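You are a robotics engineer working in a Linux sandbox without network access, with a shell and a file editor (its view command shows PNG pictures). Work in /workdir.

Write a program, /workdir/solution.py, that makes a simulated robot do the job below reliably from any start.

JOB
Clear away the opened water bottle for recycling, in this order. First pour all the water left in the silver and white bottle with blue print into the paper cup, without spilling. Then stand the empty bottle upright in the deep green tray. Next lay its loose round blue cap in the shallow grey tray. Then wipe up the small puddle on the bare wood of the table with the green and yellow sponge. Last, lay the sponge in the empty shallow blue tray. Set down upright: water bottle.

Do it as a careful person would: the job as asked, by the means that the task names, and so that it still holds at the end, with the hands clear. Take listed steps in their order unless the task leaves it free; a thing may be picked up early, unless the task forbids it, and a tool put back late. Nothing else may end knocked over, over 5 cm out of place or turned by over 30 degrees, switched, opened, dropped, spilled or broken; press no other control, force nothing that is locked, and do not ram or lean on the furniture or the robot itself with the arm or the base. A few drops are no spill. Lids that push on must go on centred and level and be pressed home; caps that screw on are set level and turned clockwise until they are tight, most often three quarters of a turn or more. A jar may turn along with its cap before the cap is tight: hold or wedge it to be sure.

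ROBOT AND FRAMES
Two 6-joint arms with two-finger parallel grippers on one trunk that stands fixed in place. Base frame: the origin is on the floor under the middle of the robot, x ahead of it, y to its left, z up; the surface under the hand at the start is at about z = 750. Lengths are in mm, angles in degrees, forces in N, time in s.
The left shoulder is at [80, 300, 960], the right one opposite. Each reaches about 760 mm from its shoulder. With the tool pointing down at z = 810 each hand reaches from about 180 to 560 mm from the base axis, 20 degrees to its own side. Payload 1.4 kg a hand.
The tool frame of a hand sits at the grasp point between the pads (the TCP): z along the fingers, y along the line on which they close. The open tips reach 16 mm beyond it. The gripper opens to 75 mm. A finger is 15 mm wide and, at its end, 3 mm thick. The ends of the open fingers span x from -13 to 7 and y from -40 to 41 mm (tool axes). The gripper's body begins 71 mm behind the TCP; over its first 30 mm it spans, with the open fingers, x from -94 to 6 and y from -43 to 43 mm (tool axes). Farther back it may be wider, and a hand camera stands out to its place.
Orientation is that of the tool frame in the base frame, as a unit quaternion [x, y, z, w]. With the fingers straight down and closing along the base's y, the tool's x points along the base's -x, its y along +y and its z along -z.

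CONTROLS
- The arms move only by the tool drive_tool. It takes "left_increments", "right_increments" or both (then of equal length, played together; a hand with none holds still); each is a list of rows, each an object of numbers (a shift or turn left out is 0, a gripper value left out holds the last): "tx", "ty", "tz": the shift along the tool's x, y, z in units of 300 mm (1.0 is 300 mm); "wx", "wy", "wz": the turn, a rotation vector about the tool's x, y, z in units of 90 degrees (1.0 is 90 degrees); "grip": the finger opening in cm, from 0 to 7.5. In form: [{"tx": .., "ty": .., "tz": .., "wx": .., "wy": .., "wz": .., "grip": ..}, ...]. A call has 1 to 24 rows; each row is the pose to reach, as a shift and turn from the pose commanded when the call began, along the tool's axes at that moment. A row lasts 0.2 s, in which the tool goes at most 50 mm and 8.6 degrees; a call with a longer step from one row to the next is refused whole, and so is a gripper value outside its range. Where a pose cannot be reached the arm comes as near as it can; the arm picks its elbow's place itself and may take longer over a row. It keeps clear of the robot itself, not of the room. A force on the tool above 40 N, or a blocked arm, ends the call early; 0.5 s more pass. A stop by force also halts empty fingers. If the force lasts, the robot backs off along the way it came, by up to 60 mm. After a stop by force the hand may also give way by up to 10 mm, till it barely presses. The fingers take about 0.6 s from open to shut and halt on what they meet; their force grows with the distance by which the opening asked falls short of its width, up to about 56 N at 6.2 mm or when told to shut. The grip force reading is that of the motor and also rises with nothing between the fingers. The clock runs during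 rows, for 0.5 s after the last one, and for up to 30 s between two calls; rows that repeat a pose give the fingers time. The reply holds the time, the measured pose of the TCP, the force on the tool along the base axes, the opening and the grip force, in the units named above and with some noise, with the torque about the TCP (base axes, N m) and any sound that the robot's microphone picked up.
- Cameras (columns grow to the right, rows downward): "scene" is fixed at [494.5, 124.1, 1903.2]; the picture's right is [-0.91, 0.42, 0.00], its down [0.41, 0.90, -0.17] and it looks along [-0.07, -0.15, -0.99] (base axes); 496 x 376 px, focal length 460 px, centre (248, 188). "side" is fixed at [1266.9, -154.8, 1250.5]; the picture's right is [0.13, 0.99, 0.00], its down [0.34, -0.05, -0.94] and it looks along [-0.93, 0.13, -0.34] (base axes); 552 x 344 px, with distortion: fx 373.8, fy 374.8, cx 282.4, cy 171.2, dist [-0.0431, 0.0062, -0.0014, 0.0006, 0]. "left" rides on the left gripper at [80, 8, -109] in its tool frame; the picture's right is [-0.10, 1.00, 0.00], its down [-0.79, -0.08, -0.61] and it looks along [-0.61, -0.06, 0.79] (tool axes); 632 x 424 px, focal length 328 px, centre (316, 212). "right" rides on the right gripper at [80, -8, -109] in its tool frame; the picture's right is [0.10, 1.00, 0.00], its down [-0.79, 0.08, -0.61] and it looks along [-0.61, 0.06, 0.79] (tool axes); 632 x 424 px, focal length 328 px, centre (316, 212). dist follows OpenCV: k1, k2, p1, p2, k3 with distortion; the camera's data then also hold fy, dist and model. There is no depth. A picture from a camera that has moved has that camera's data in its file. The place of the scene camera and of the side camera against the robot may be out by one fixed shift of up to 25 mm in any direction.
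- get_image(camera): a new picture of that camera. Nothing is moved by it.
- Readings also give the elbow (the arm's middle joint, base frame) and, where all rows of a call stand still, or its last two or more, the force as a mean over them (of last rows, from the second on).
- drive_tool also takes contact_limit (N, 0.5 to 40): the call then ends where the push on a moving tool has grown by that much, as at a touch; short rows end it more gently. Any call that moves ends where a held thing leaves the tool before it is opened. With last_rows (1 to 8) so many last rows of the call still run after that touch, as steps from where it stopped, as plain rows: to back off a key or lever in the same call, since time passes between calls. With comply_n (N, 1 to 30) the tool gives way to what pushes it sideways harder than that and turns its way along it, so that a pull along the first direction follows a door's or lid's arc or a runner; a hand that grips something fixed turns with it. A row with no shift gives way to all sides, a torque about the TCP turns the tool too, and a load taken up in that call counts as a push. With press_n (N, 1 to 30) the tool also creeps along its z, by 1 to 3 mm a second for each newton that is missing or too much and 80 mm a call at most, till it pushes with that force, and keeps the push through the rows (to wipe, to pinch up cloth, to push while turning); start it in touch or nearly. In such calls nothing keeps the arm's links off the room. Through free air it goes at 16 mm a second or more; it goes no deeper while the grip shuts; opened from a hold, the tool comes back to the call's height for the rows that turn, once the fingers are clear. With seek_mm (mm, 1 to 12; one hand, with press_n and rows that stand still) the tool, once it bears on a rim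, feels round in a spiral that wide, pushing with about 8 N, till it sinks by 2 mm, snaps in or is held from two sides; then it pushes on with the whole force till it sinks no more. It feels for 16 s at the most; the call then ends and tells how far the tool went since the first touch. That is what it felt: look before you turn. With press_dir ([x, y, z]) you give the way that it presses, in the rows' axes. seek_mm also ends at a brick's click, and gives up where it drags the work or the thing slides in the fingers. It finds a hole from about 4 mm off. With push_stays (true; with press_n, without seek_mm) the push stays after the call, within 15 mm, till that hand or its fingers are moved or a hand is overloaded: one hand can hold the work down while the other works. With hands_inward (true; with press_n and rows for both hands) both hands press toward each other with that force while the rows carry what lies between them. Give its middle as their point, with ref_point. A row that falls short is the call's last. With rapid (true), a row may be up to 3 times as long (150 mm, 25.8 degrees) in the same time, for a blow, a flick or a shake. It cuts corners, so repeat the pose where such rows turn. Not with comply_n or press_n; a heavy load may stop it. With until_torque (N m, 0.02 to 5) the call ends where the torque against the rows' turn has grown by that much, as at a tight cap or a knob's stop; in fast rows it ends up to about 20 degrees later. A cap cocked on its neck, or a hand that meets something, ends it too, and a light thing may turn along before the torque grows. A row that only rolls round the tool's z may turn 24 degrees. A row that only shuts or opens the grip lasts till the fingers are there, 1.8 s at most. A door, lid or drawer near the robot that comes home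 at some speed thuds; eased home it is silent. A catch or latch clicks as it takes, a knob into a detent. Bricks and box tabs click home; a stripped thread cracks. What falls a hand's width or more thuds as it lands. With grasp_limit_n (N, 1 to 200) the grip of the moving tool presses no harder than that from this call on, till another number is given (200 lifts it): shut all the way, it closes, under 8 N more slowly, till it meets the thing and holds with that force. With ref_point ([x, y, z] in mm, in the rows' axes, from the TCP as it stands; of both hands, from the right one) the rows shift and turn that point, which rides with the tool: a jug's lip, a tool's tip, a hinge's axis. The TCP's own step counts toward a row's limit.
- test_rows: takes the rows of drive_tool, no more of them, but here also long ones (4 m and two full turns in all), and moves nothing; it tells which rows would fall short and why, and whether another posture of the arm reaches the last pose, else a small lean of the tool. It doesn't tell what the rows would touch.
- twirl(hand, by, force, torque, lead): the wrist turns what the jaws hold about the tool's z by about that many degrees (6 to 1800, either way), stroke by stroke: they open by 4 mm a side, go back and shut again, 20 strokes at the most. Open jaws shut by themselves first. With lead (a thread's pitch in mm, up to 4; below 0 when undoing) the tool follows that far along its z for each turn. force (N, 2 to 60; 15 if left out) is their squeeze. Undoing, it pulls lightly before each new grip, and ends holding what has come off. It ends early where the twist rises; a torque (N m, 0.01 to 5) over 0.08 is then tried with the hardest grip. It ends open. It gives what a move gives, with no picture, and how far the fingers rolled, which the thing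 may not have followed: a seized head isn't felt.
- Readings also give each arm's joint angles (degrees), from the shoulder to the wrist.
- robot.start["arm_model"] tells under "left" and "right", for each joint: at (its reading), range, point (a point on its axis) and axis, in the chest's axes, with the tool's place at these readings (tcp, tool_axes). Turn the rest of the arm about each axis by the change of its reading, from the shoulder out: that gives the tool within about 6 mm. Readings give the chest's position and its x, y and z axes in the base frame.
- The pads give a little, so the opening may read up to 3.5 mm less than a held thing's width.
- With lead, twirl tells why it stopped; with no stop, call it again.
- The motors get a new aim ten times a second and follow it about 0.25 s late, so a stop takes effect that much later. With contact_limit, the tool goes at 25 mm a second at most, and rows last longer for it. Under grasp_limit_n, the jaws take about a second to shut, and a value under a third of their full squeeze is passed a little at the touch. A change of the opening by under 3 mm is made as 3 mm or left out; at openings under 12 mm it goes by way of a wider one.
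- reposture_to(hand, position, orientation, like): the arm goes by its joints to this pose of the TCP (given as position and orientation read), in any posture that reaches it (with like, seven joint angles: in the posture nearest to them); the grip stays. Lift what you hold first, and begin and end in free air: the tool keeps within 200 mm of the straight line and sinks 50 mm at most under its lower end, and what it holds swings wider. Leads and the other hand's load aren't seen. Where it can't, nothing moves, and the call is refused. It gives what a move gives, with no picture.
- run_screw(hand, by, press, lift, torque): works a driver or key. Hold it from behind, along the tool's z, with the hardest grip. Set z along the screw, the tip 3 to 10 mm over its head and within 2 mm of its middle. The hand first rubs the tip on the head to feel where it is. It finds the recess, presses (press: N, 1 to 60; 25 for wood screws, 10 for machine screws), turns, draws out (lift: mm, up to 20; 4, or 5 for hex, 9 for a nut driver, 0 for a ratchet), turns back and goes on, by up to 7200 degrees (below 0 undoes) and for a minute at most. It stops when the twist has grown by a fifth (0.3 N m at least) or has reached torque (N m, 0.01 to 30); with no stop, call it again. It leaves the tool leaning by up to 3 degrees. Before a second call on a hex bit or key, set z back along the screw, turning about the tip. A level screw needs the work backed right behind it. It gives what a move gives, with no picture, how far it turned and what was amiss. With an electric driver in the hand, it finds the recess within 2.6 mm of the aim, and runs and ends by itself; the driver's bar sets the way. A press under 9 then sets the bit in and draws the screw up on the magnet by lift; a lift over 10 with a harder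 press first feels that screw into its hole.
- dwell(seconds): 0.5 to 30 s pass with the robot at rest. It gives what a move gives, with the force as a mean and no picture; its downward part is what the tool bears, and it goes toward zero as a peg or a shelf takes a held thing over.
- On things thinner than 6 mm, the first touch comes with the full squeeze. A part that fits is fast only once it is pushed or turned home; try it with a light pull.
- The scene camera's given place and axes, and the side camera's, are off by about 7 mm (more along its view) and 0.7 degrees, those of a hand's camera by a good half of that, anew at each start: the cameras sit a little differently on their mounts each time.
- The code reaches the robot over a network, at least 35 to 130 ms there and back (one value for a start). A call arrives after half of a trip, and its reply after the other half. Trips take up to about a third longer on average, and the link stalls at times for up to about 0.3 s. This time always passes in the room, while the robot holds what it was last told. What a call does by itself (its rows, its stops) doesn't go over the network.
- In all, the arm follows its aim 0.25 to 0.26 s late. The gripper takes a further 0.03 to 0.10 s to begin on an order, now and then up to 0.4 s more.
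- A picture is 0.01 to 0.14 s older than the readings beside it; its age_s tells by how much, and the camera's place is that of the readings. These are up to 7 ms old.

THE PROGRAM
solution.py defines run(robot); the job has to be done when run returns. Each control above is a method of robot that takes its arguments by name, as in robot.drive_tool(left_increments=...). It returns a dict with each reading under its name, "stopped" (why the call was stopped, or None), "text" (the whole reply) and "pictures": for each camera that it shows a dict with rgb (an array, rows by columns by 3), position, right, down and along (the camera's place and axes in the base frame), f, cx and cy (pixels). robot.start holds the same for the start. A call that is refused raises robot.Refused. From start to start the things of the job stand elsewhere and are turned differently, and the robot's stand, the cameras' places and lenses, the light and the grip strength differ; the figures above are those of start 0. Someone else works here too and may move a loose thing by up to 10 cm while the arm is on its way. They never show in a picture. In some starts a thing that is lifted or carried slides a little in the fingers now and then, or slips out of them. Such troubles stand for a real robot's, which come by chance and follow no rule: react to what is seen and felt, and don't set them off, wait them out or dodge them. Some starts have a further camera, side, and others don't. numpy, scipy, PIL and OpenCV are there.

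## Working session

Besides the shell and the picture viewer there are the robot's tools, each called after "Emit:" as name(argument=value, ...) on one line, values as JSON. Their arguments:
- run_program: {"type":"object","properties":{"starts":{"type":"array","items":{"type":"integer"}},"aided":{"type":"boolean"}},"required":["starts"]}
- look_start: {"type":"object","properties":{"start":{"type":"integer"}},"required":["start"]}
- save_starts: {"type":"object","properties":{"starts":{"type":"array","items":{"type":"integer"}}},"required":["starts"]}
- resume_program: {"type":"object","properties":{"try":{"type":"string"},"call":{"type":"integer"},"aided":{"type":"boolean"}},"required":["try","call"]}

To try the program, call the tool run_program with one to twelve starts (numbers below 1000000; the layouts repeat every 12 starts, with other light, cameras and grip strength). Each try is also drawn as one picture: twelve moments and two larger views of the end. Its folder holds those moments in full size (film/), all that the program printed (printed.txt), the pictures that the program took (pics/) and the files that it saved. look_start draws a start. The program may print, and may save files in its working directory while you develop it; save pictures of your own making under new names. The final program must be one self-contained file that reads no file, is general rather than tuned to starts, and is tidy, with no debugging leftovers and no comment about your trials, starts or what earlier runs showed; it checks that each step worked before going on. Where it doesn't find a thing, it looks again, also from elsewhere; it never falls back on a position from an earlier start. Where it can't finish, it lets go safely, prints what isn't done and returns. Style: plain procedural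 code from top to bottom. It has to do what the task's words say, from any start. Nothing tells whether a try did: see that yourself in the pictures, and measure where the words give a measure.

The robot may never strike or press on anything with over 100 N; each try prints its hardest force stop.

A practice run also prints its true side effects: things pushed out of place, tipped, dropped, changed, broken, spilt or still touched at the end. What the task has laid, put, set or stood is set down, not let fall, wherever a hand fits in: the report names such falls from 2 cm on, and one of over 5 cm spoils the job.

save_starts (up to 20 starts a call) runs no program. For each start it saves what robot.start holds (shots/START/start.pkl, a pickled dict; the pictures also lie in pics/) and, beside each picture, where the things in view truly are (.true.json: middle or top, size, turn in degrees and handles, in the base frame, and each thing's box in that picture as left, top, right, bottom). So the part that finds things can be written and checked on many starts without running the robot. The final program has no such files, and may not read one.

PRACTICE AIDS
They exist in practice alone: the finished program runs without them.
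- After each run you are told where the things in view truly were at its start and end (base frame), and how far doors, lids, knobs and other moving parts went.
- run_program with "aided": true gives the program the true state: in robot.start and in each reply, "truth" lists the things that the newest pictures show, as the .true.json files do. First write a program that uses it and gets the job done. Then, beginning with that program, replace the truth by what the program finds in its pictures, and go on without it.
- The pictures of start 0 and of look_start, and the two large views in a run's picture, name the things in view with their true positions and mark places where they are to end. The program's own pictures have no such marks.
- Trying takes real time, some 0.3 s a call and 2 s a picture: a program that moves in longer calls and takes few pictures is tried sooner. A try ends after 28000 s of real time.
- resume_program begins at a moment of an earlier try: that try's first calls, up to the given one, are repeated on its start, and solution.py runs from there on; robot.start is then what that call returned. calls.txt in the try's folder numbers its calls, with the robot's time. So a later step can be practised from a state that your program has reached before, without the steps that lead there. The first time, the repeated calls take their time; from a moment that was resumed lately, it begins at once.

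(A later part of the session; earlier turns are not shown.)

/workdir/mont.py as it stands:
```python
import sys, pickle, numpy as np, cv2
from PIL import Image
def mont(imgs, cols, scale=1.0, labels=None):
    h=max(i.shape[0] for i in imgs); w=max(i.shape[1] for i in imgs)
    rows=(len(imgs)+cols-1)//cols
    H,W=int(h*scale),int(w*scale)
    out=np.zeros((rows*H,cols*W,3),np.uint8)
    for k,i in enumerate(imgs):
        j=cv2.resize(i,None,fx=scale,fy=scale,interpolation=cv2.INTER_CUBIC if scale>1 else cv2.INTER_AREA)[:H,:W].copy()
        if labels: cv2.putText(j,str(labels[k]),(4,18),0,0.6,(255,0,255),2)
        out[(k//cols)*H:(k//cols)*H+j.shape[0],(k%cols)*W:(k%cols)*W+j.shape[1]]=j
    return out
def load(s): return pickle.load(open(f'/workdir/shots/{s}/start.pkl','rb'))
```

View /workdir/pics/scene0.png

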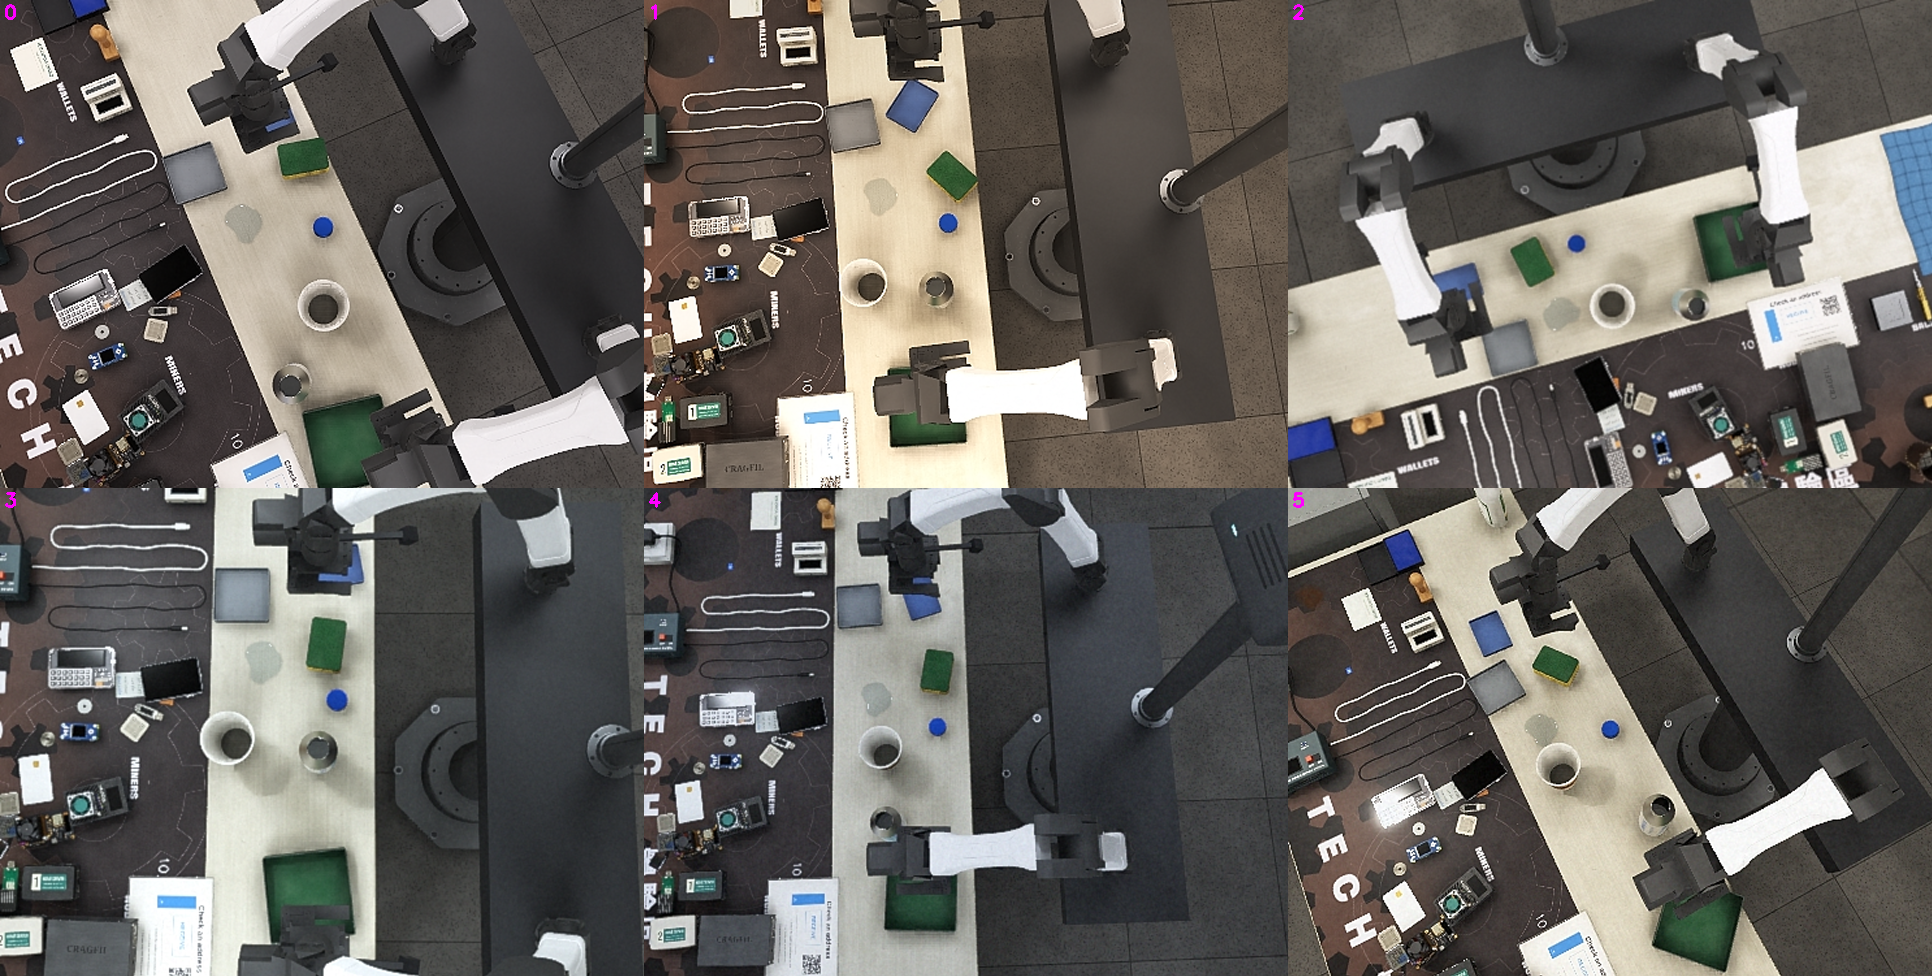

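View /workdir/pics/scene6.png

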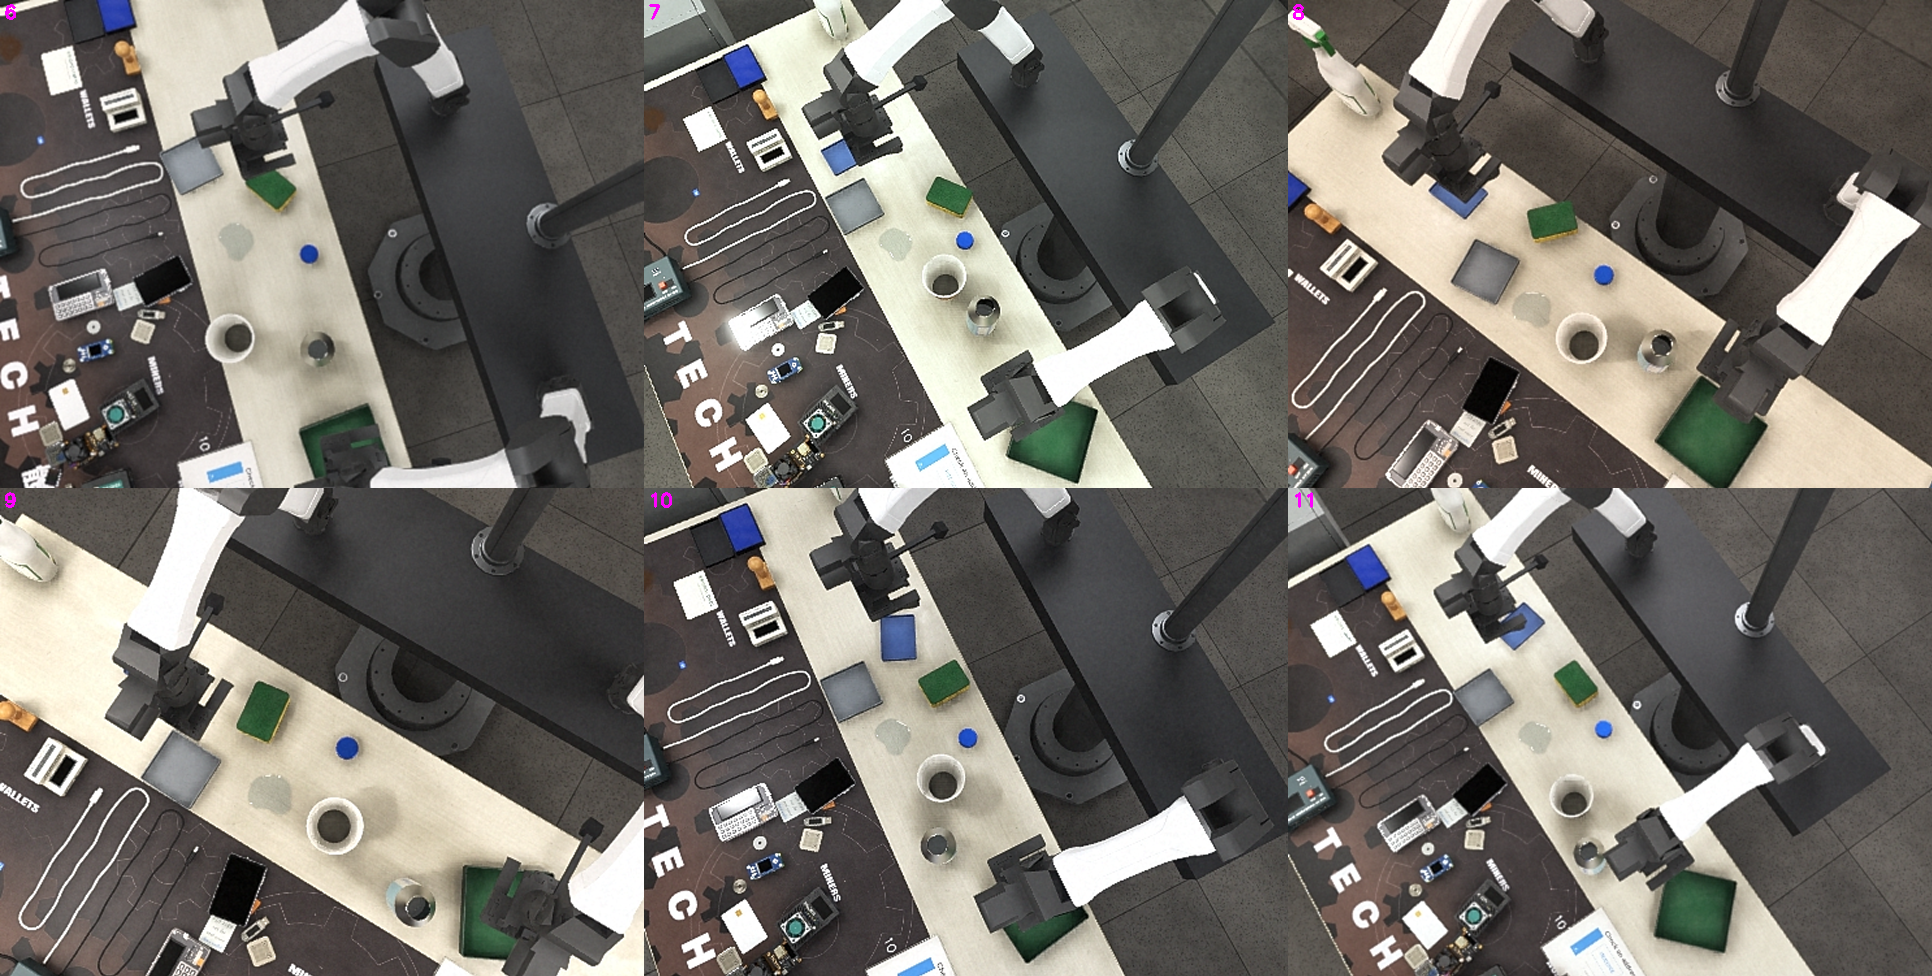

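View /workdir/pics/scene12.png

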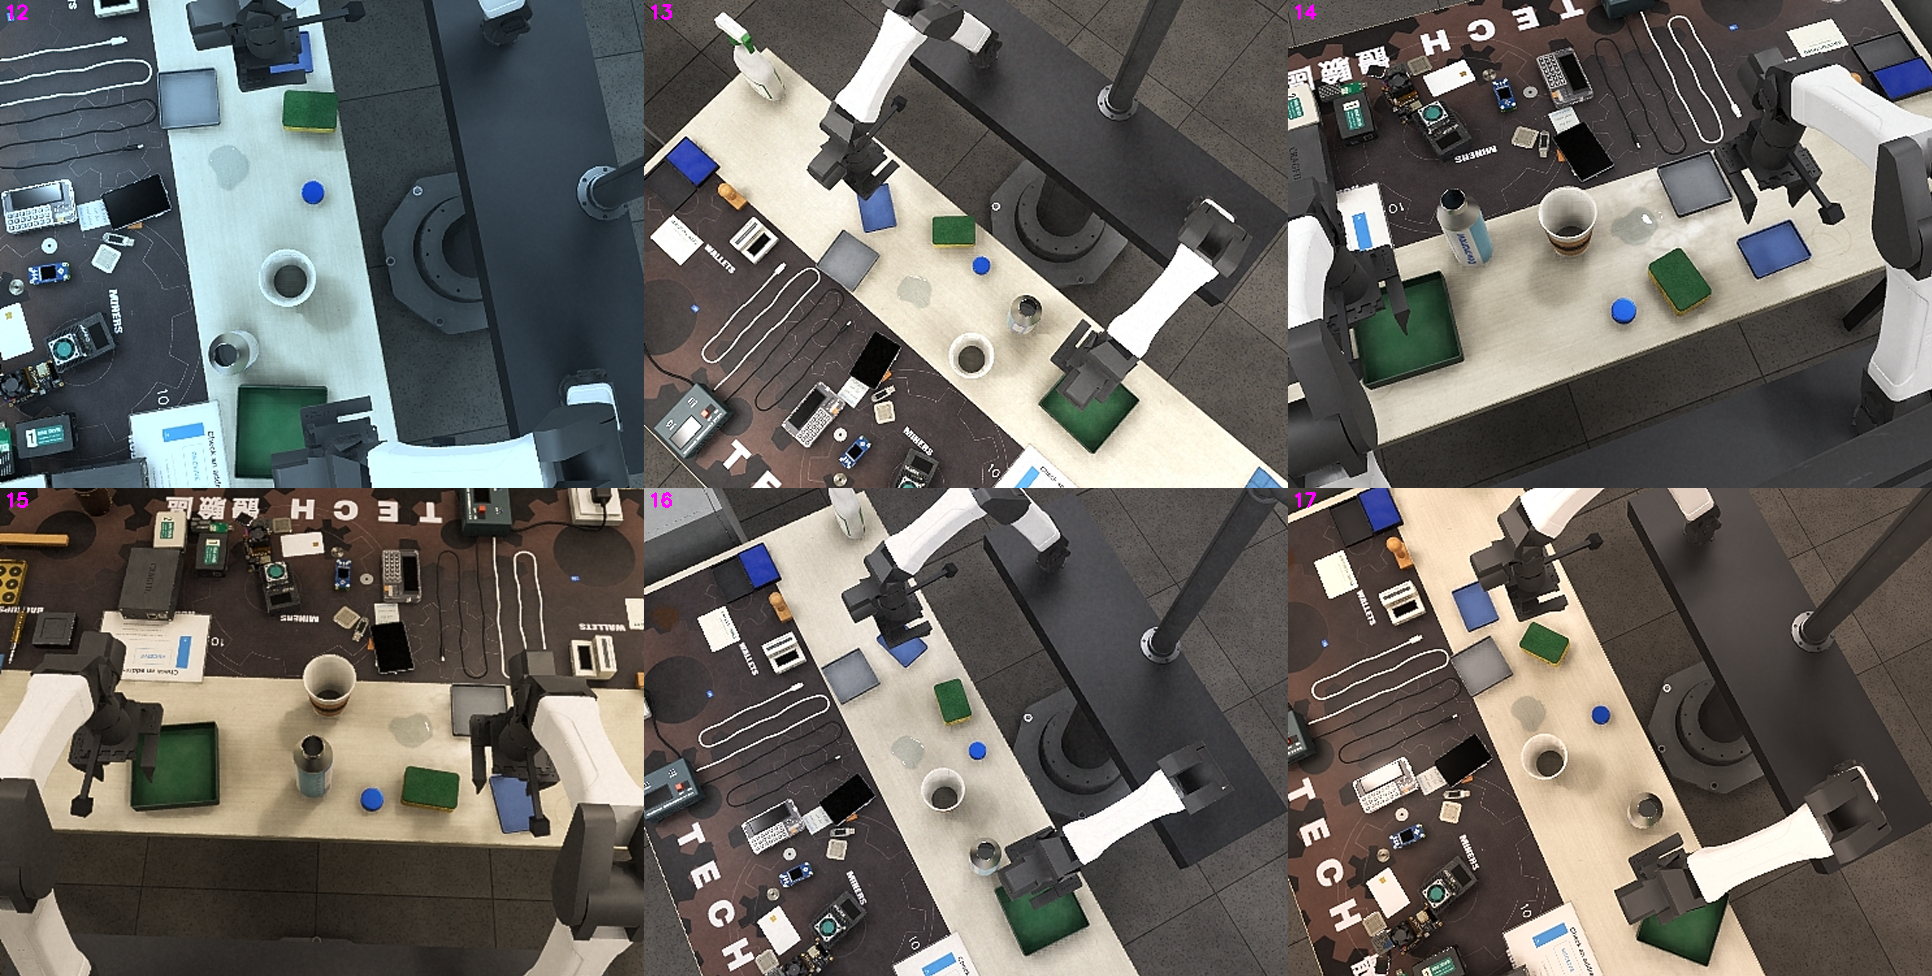

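```bash
cd /workdir && python3 -c "
from mont import *
ss=range(0,9)
Image.fromarray(mont([load(s)['pictures']['side']['rgb'] for s in ss],3,1.15,list(ss))).save(f'pics/side0.png')
Image.fromarray(mont([load(s)['pictures']['left']['rgb'] for s in ss],3,1.0,list(ss))).save(f'pics/left0.png')
Image.fromarray(mont([load(s)['pictures']['right']['rgb'] for s in ss],3,1.0,list(ss))).save(f'pics/right0.png')
for s in range(20):
    p=load(s)['pictures']['side']; print(s,p['position'],p['along'],p['f'],p['rgb'].shape,p.get('dist'),p.get('model'))
"
```

```text
0 [1266.9 -154.8 1250.5] [-0.9303  0.1252 -0.3447] 373.8 (344, 552, 3) [-0.0431  0.0062 -0.0014  0.0006  0.    ] radial
1 [1100.6 -490.3 1193.4] [-0.786   0.5274 -0.3224] 327.1 (344, 552, 3) [-0.0431  0.0062 -0.0014  0.0006  0.    ] radial
2 [1165.7 -278.  1132.8] [-0.9384  0.2685 -0.2173] 345.1 (344, 552, 3) [-0.0431  0.0062 -0.0014  0.0006  0.    ] radial
3 [1028.6  537.5 1257.2] [-0.6881 -0.6393 -0.3432] 389.1 (344, 552, 3) [-0.0431  0.0062 -0.0014  0.0006  0.    ] radial
4 [1274.   -83.6 1305.4] [-0.916   0.0804 -0.393 ] 399.1 (344, 552, 3) [-0.0431  0.0062 -0.0014  0.0006  0.    ] radial
5 [ 880.5 -763.2 1360.3] [-0.5102  0.684  -0.5213] 316.9 (344, 552, 3) [-0.0431  0.0062 -0.0014  0.0006  0.    ] radial
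6 [ 932.3  699.5 1135.5] [-0.5763 -0.7898 -0.2099] 360.3 (344, 552, 3) [-0.0431  0.0062 -0.0014  0.0006  0.    ] radial
7 [1236.3 -324.  1141.3] [-0.9317  0.2953 -0.2115] 386.7 (344, 552, 3) [-0.0431  0.0062 -0.0014  0.0006  0.    ] radial
8 [1291.5 -798.  1311.9] [-0.7349  0.6051 -0.3062] 451.5 (344, 552, 3) [-0.0431  0.0062 -0.0014  0.0006  0.    ] radial
9 [1266.8 -101.3 1218. ] [-0.9584  0.0499 -0.2811] 405.5 (344, 552, 3) [-0.0431  0.0062 -0.0014  0.0006  0.    ] radial
10 [ 969.3 -554.5 1298.3] [-0.6745  0.5827 -0.4533] 322.1 (344, 552, 3) [-0.0431  0.0062 -0.0014  0.0006  0.    ] radial
11 [1272.5  247.5 1139.7] [-0.9699 -0.172  -0.1725] 416.3 (344, 552, 3) [-0.0431  0.0062 -0.0014  0.0006  0.    ] radial
12 [1259.2  -14.3 1312.3] [-0.9182 -0.0386 -0.3942] 406.0 (344, 552, 3) [-0.0431  0.0062 -0.0014  0.0006  0.    ] radial
13 [1253.3  192.7 1275. ] [-0.9222 -0.1761 -0.3443] 418.7 (344, 552, 3) [-0.0431  0.0062 -0.0014  0.0006  0.    ] radial
14 [1140.  -157.2 1332.1] [-0.8748  0.1415 -0.4633] 371.4 (344, 552, 3) [-0.0431  0.0062 -0.0014  0.0006  0.    ] radial
15 [1232.9 -190.3 1272.1] [-0.9149  0.1391 -0.379 ] 372.0 (344, 552, 3) [-0.0431  0.0062 -0.0014  0.0006  0.    ] radial
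16 [1267.9 -126.1 1303.9] [-0.9089  0.1248 -0.3978] 389.9 (344, 552, 3) [-0.0431  0.0062 -0.0014  0.0006  0.    ] radial
17 [1343.9 -108.1 1277.4] [-0.938   0.0675 -0.3401] 419.1 (344, 552, 3) [-0.0431  0.0062 -0.0014  0.0006  0.    ] radial
18 [1285.3 -310.7 1186.7] [-0.9398  0.2123 -0.2679] 369.3 (344, 552, 3) [-0.0431  0.0062 -0.0014  0.0006  0.    ] radial
19 [1115.7 -488.8 1273.9] [-0.7973  0.4602 -0.3906] 354.2 (344, 552, 3) [-0.0431  0.0062 -0.0014  0.0006  0.    ] radial
```

View /workdir/pics/side0.png

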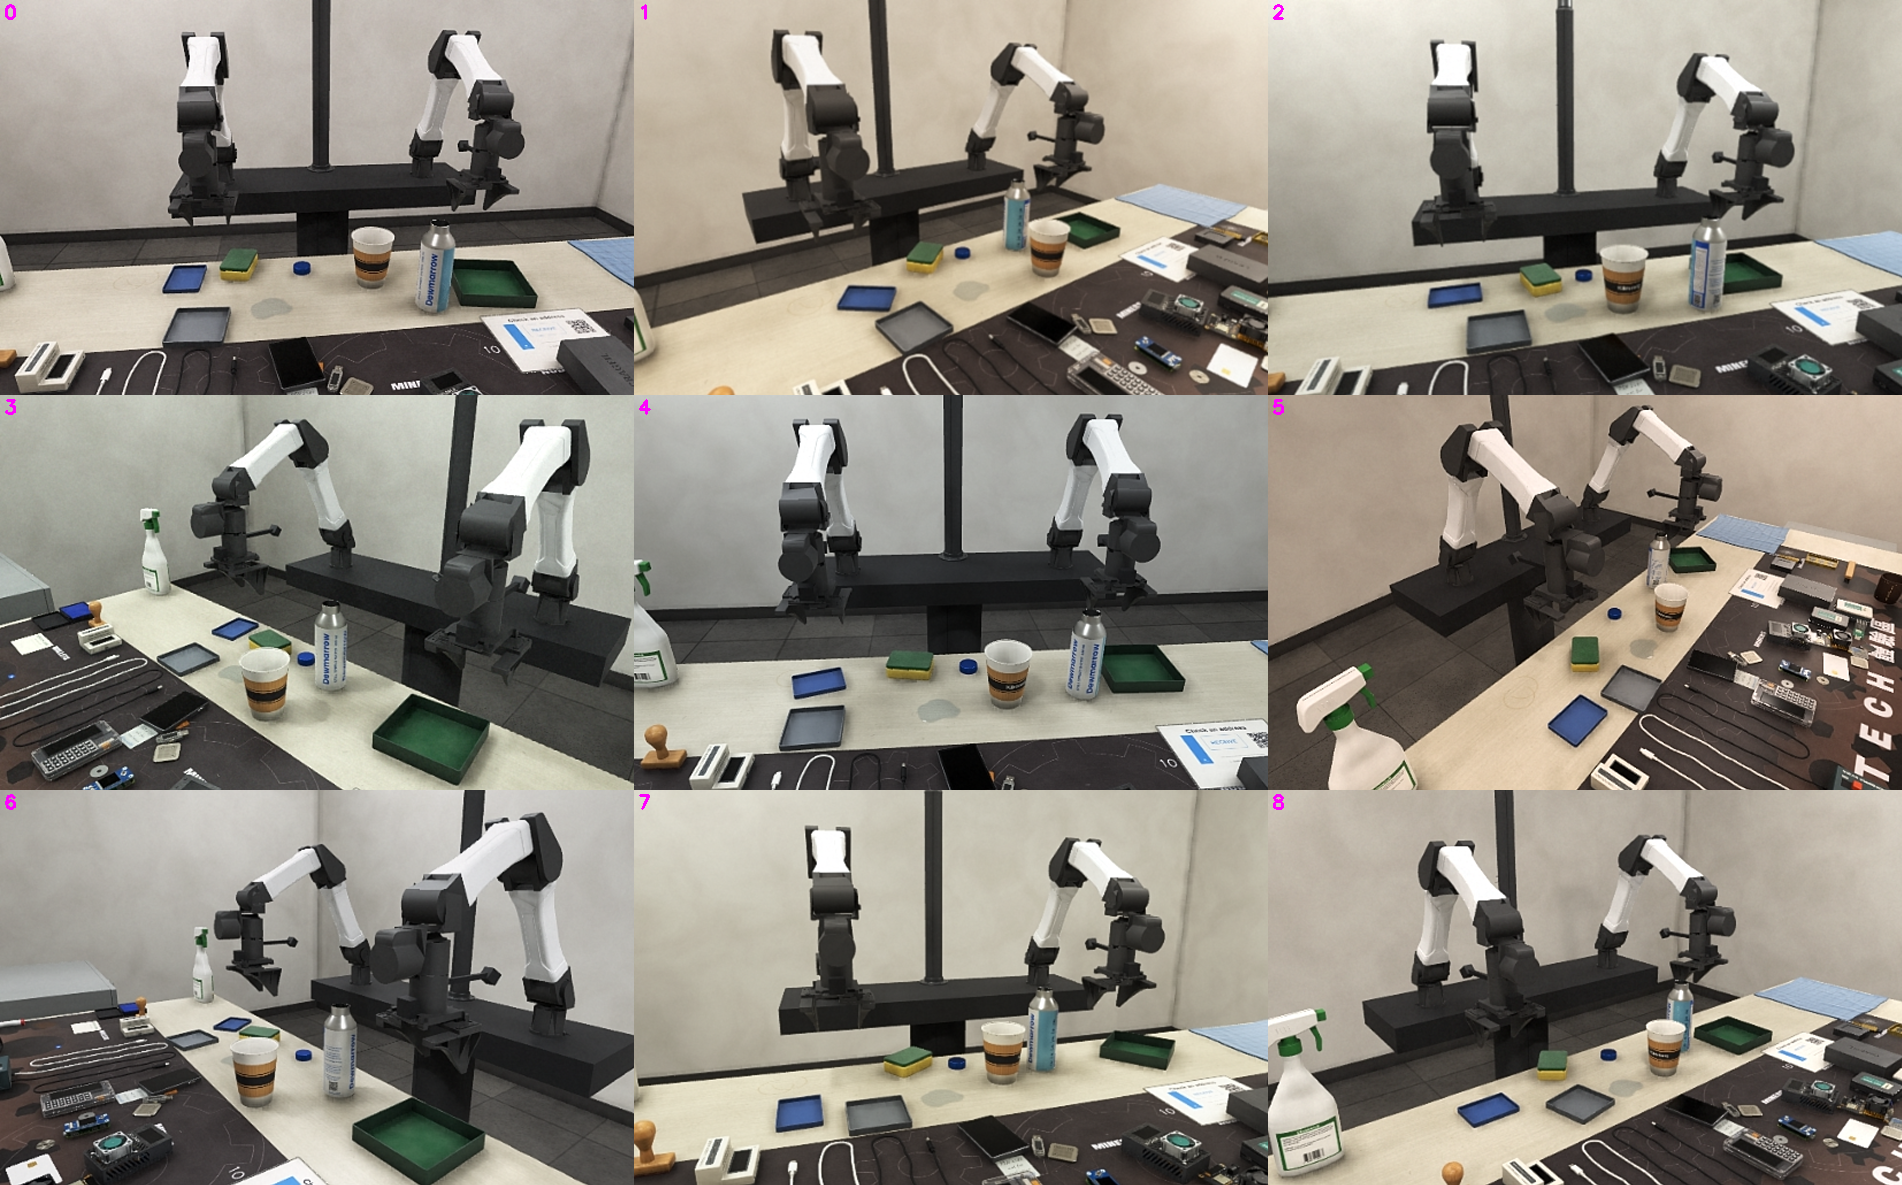

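View /workdir/pics/left0.png

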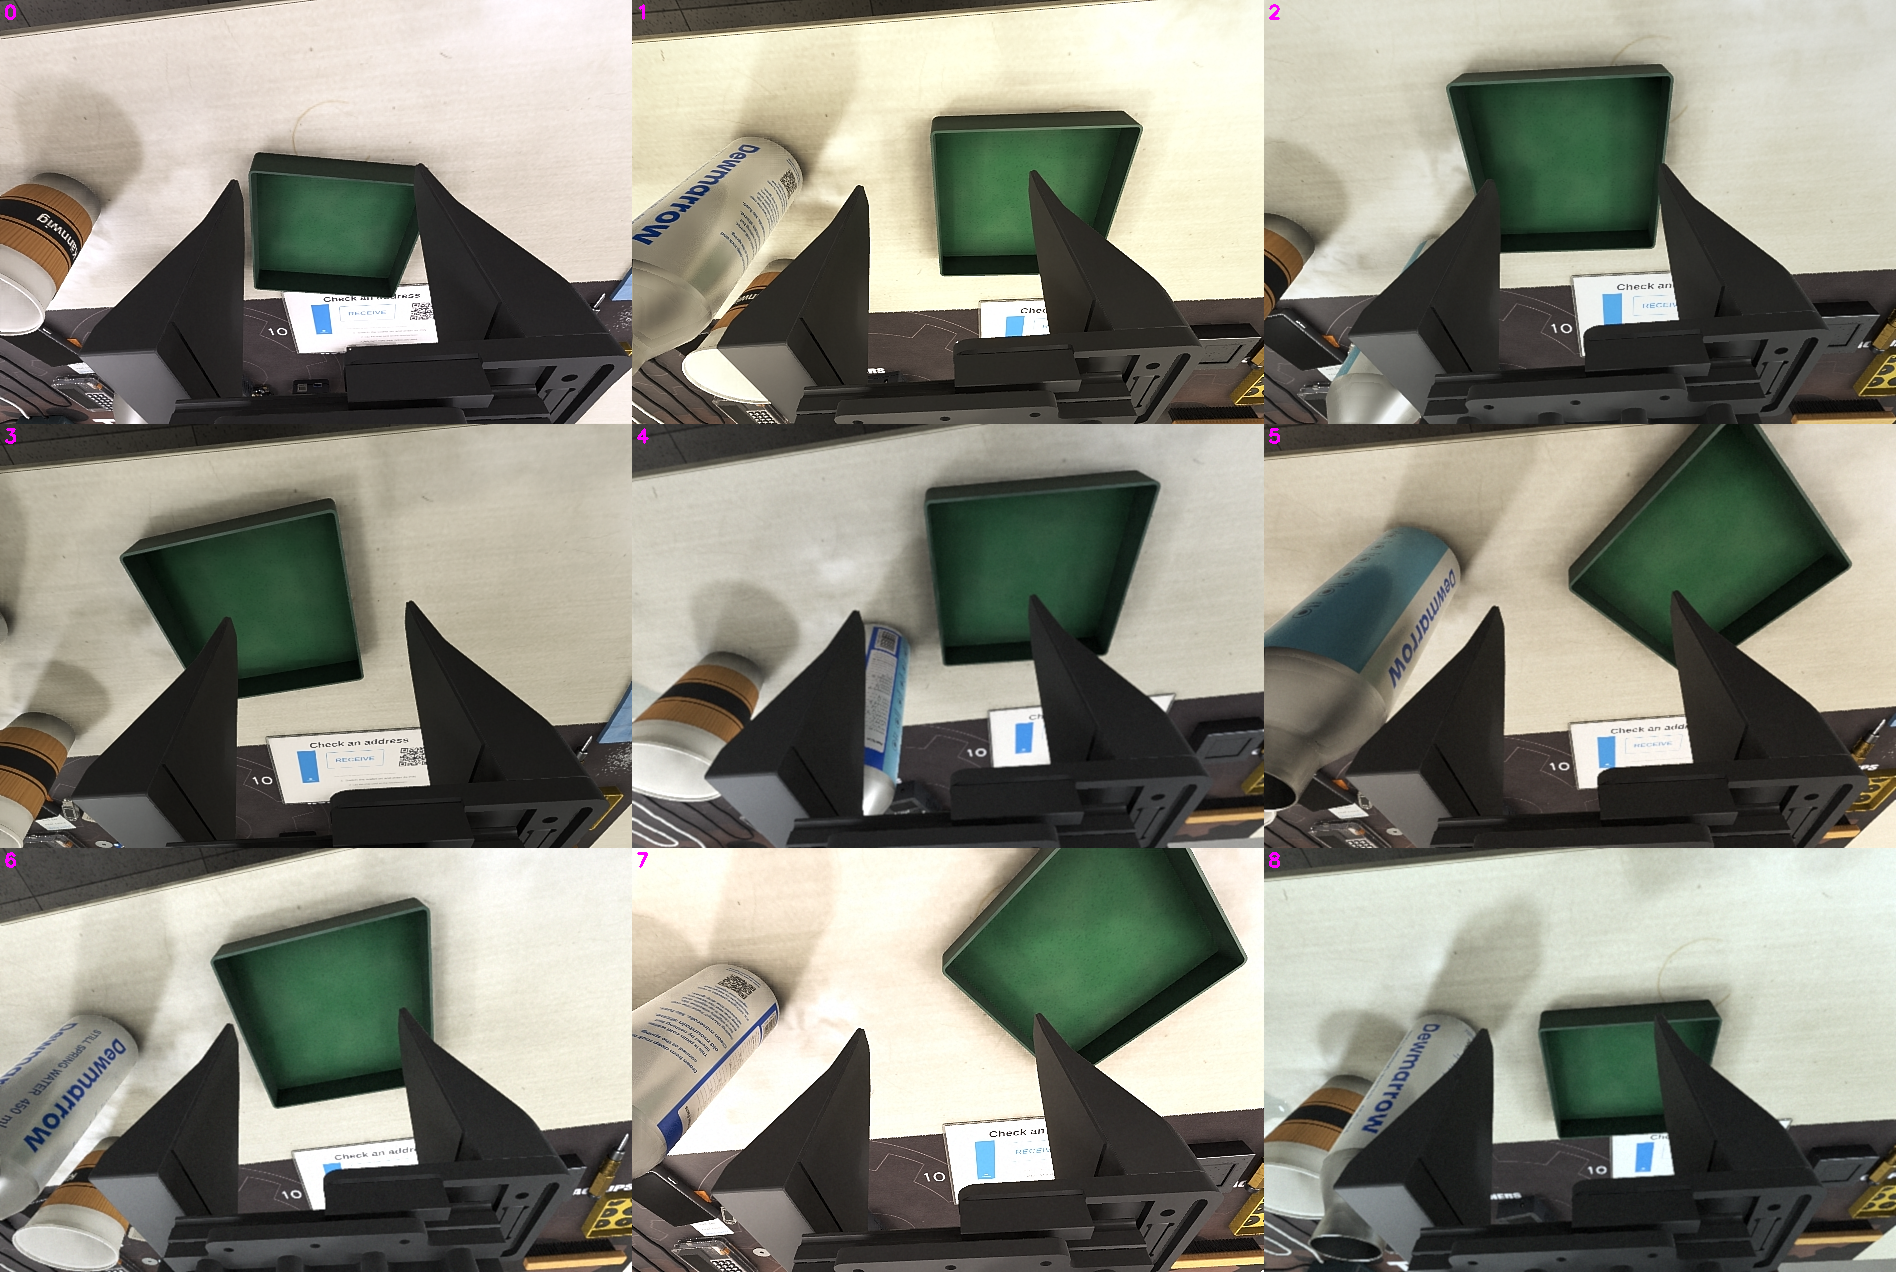

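View /workdir/pics/right0.png

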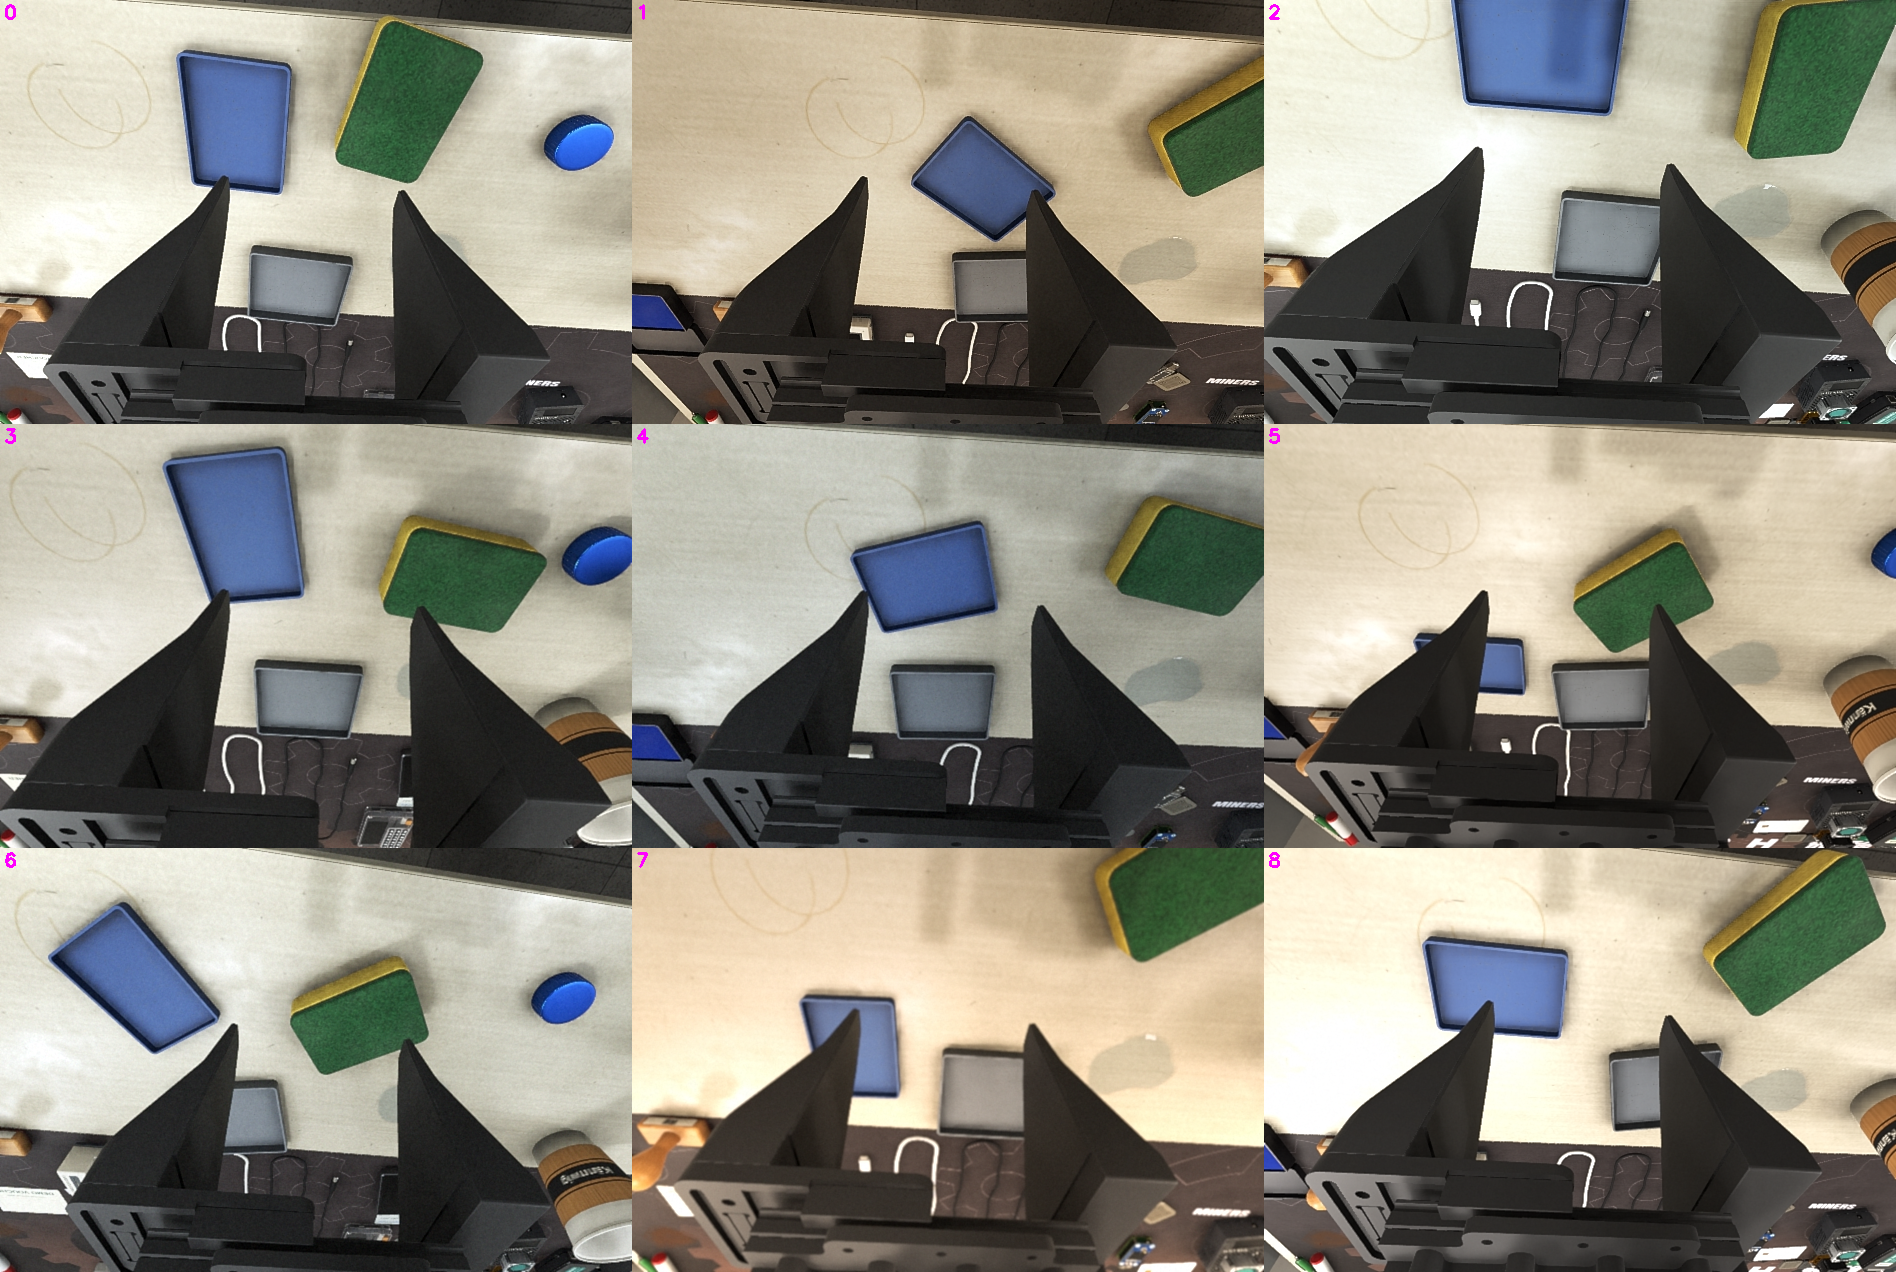

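```bash
cd /workdir && python3 -c "
from mont import *
from scipy.spatial.transform import Rotation as Rot
np.set_printoptions(precision=3,suppress=True,linewidth=200)
for s in range(12):
    d=load(s)
    for h in ('left','right'):
        R=Rot.from_quat(d[h+'_orientation']).as_matrix(); p=np.array(d[h+'_position']); c=d['pictures'][h]
        print(s,h,R.T@(c['position']-p),R.T@c['along'],R.T@c['right'],c['age_s'])
"
cat > solution.py <<'EOF'
import time, pickle, numpy as np
def run(robot):
    t=time.time()
    print(list(robot.start.keys()))
    print(robot.start.get('truth'))
    print([m for m in dir(robot) if not m.startswith('_')])
    r=robot.drive_tool(left_increments=[{'tz':-0.1*k} for k in range(1,5)],right_increments=[{'tz':-0.1*k} for k in range(1,5)])
    print(time.time()-t, list(r.keys()), list(r['pictures'].keys()), type(r['pictures']))
    print(r['text'])
    t=time.time()
    r=robot.get_image(camera='left')
    print(time.time()-t, list(r.keys()), list(r['pictures'].keys()))
    print(r['text'])
    print(r.get('truth'))
    t=time.time()
    r=robot.get_image(camera='scene')
    print(time.time()-t, list(r.keys()), list(r['pictures'].keys()))
    t=time.time()
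    r=robot.test_rows(left_increments=[{'wy':1.0},{'wy':1.0,'wz':1.5},{'tx':-2.0}])
    print(time.time()-t, list(r.keys()))
    print(r['text'])
    t=time.time()
    r=robot.dwell(seconds=1)
    print(time.time()-t, list(r.keys()))
    print(r['text'])
EOF
```

```text
0 left [  80.236    7.44  -107.84 ] [-0.609 -0.058  0.791] [-0.098  0.995 -0.003] 0.04
0 right [  78.429   -7.497 -109.48 ] [-0.609  0.059  0.791] [0.097 0.995 0.   ] 0.04
1 left [  79.349    7.651 -108.734] [-0.609 -0.06   0.791] [-0.098  0.995  0.   ] 0.042
1 right [  80.981   -7.024 -109.622] [-0.611  0.058  0.79 ] [0.096 0.995 0.002] 0.051
2 left [  80.008    7.896 -108.012] [-0.61  -0.058  0.79 ] [-0.098  0.995 -0.003] 0.037
2 right [  80.444   -6.675 -109.535] [-0.608  0.061  0.792] [ 0.098  0.995 -0.001] 0.023
3 left [  79.897    7.683 -108.221] [-0.608 -0.06   0.792] [-0.097  0.995  0.001] 0.028
3 right [  79.181   -6.544 -109.5  ] [-0.609  0.062  0.791] [ 0.098  0.995 -0.002] 0.014
4 left [  80.501    7.967 -107.882] [-0.609 -0.06   0.791] [-0.097  0.995 -0.   ] 0.025
4 right [  80.062   -9.719 -109.702] [-0.61   0.061  0.79 ] [ 0.098  0.995 -0.001] 0.022
5 left [  80.516    7.924 -107.815] [-0.609 -0.059  0.791] [-0.095  0.995  0.001] 0.111
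5 right [  79.636   -9.612 -109.394] [-0.608  0.061  0.792] [ 0.1    0.995 -0.   ] 0.119
6 left [  80.334    7.644 -108.534] [-0.608 -0.06   0.792] [-0.098  0.995  0.001] 0.099
6 right [  79.59    -8.962 -109.546] [-0.608  0.059  0.792] [0.097 0.995 0.001] 0.074
7 left [  79.803    7.856 -108.249] [-0.609 -0.061  0.791] [-0.099  0.995  0.   ] 0.044
7 right [  79.128   -7.072 -109.283] [-0.609  0.059  0.791] [0.097 0.995 0.   ] 0.037
8 left [  79.885    8.218 -107.747] [-0.609 -0.06   0.791] [-0.097  0.995  0.001] 0.043
8 right [  82.517   -7.88  -109.15 ] [-0.609  0.059  0.791] [0.098 0.995 0.001] 0.019
9 left [  80.339    8.215 -107.93 ] [-0.611 -0.06   0.789] [-0.099  0.995 -0.002] 0.115
9 right [  80.193   -9.316 -109.284] [-0.61   0.061  0.79 ] [ 0.098  0.995 -0.002] 0.127
10 left [  79.535    8.107 -107.67 ] [-0.608 -0.06   0.791] [-0.096  0.995  0.002] 0.086
10 right [  80.213   -6.237 -109.7  ] [-0.609  0.06   0.791] [0.1   0.995 0.002] 0.106
11 left [  80.213    7.846 -108.5  ] [-0.609 -0.061  0.791] [-0.099  0.995 -0.   ] 0.028
11 right [  79.281   -8.557 -109.509] [-0.61   0.06   0.791] [0.099 0.995 0.001] 0.048
```

Emit:
run_program(starts=[0], aided=true)

```text
start 0: the program ran to its end; ended at 3 s after 5 calls; force stops 0; side effects: sponge was laid on the spill, not wiped over it; picture: runs/002_start0/film.png
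truly, at the start (base frame, mm): water can middle [579.0, 146.0, 840.0], turned -147.0 degrees; paper cup middle [475.0, 46.0, 806.0], turned -175.0 degrees; green dice tray top [531.0, 292.0, 752.0], turned -11.0 degrees; water can cap middle [410.0, -100.0, 758.0], turned -90.0 degrees; grey plate tray top [599.0, -306.0, 752.0], turned -94.0 degrees; sponge middle [390.0, -242.0, 766.0]; blue card tray top [421.0, -358.0, 752.0], turned 177.0 degrees; blue card tray middle [421.0, -358.0, 755.0], turned 87.0 degrees; green dice tray middle [531.0, 292.0, 764.0], turned -101.0 degrees; grey plate tray middle [599.0, -306.0, 756.0], turned 176.0 degrees; round power plug middle [710.0, -235.0, 755.0], turned 90.0 degrees; laminated guide board middle [707.0, 330.0, 752.0], turned 180.0 degrees; touchscreen wallet side button middle [681.0, -107.0, 757.0], slid to -0.0 (shut 0.0, open 0.0); white charging plug middle [711.0, -435.0, 754.0], turned 90.0 degrees; black touchscreen wallet middle [716.0, -137.0, 756.0], turned -169.0 degrees; chip card reader middle [700.0, -516.0, 771.0], turned -180.0 degrees
truly, at the end (base frame, mm): water can middle [579.0, 146.0, 840.0], turned -147.0 degrees; paper cup middle [475.0, 46.0, 806.0], turned -175.0 degrees; green dice tray top [531.0, 292.0, 752.0], turned -11.0 degrees; water can cap middle [410.0, -100.0, 758.0], turned -90.0 degrees; grey plate tray top [599.0, -306.0, 752.0], turned -94.0 degrees; sponge middle [390.0, -242.0, 766.0]; blue card tray top [421.0, -358.0, 752.0], turned 177.0 degrees; blue card tray middle [421.0, -358.0, 755.0], turned 87.0 degrees; green dice tray middle [531.0, 292.0, 764.0], turned -101.0 degrees; grey plate tray middle [599.0, -306.0, 756.0], turned 176.0 degrees; laminated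 guide board middle [707.0, 330.0, 752.0], turned 180.0 degrees; round power plug middle [710.0, -235.0, 755.0], turned 90.0 degrees; white charging plug middle [711.0, -435.0, 754.0], turned 90.0 degrees; black touchscreen wallet middle [716.0, -137.0, 756.0], turned -169.0 degrees; chip card reader middle [700.0, -516.0, 771.0], turned -180.0 degrees
truly, parts that move: touchscreen wallet side button slides from 0 (shut) to 0 (open) mm: -0 at the start, -0 to -0 on the way, -0 at the end
oot_top_z': [750.0, 778.0]}, {'name': 'grey plate tray', 'centre': [599.0, -306.0, 756.0], 'size': [104.0, 104.0, 12.0], 'yaw': 176.0, 'tilt': 0, 'foot_top_z': [750.0, 763.0]}, {'name': 'laminated guide board', 'centre': [707.0, 330.0, 752.0], 'size': [155.0, 217.0, 2.0], 'yaw': 180.0, 'tilt': 0, 'foot_top_z': [751.0, 752.0]}, {'name': 'round power plug', 'centre': [710.0, -235.0, 755.0], 'size': [9.0, 9.0, 37.0], 'yaw': 90.0, 'tilt': 90, 'foot_top_z': [751.0, 760.0]}, {'name': 'white charging plug', 'centre': [711.0, -435.0, 754.0], 'size': [11.0, 6.0, 34.0], 'yaw': 90.0, 'tilt': 90, 'foot_top_z': [750.0, 757.0]}, {'name': 'black touchscreen wallet', 'centre': [716.0, -137.0, 756.0], 'size': [109.0, 69.0, 11.0], 'yaw': -169.0, 'tilt': 0, 'foot_top_z': [751.0, 762.0]}, {'name': 'chip card reader', 'centre': [700.0, -516.0, 771.0], 'size': [76.0, 68.0, 40.0], 'yaw': -180.0, 'tilt': 0, 'foot_top_z': [751.0, 791.0]}]
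0.2981760501861572 ['stopped', 'text', 'taken', 'truth', 'pictures'] ['scene']
0.2238166332244873 ['stopped', 'text', 'left hand would fall short', 'truth', 'pictures']
left hand would fall short: row 1, 2, 3 (row 1: joint 4 at its end (1 is at the shoulder); short by 3.0 mm and 91.0 degrees; no clear posture reaches the last pose from here)
0.4515554904937744 ['stopped', 'text', 'time_s', 'left_position', 'left_orientation', 'left_wrist_force', 'left_mean force', 'left_torque', 'left_grip_width', 'left_finger_force', 'left_joint angles', 'left_elbow', 'right_position', 'right_orientation', 'right_wrist_force', 'right_mean force', 'right_torque', 'right_grip_width', 'right_finger_force', 'right_joint angles', 'right_elbow', 'chest position', 'chest axes', 'truth', 'pictures']
time_s: 3.2
left_position: [393.2, 298.0, 1002.4]
left_orientation: [0.005, 1.0, -0.004, -0.011]
left_wrist_force: [-1.5, 0.2, -1.5]
left_mean force: [-0.73, -0.24, -1.99]
left_torque: [0.0, -0.03, 0.0]
left_grip_width: 75.0
left_finger_force: 0.1
left_joint angles: [0.2, 25.6, 0.0, 68.3, 87.4, 89.6, -0.4]
left_elbow: [194.1, 300.1, 1198.1]
right_position: [397.3, -298.0, 1002.0]
right_orientation: [-0.004, 1.0, 0.004, 0.002]
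right_wrist_force: [-1.1, -0.4, -0.7]
right_mean force: [-1.88, 0.17, -1.53]
right_torque: [0.04, -0.07, 0.0]
right_grip_width: 75.0
right_finger_force: 0.1
right_joint angles: [0.2, 25.1, 0.0, 68.8, 85.9, 89.6, -0.3]
right_elbow: [192.1, -300.1, 1199.1]
chest position: [-0.0, -0.1, 959.9]
chest axes: [[1.0, 0.0, 0.0], [0.0, 1.0, 0.0], [0.0, 0.0, 1.0]]
```

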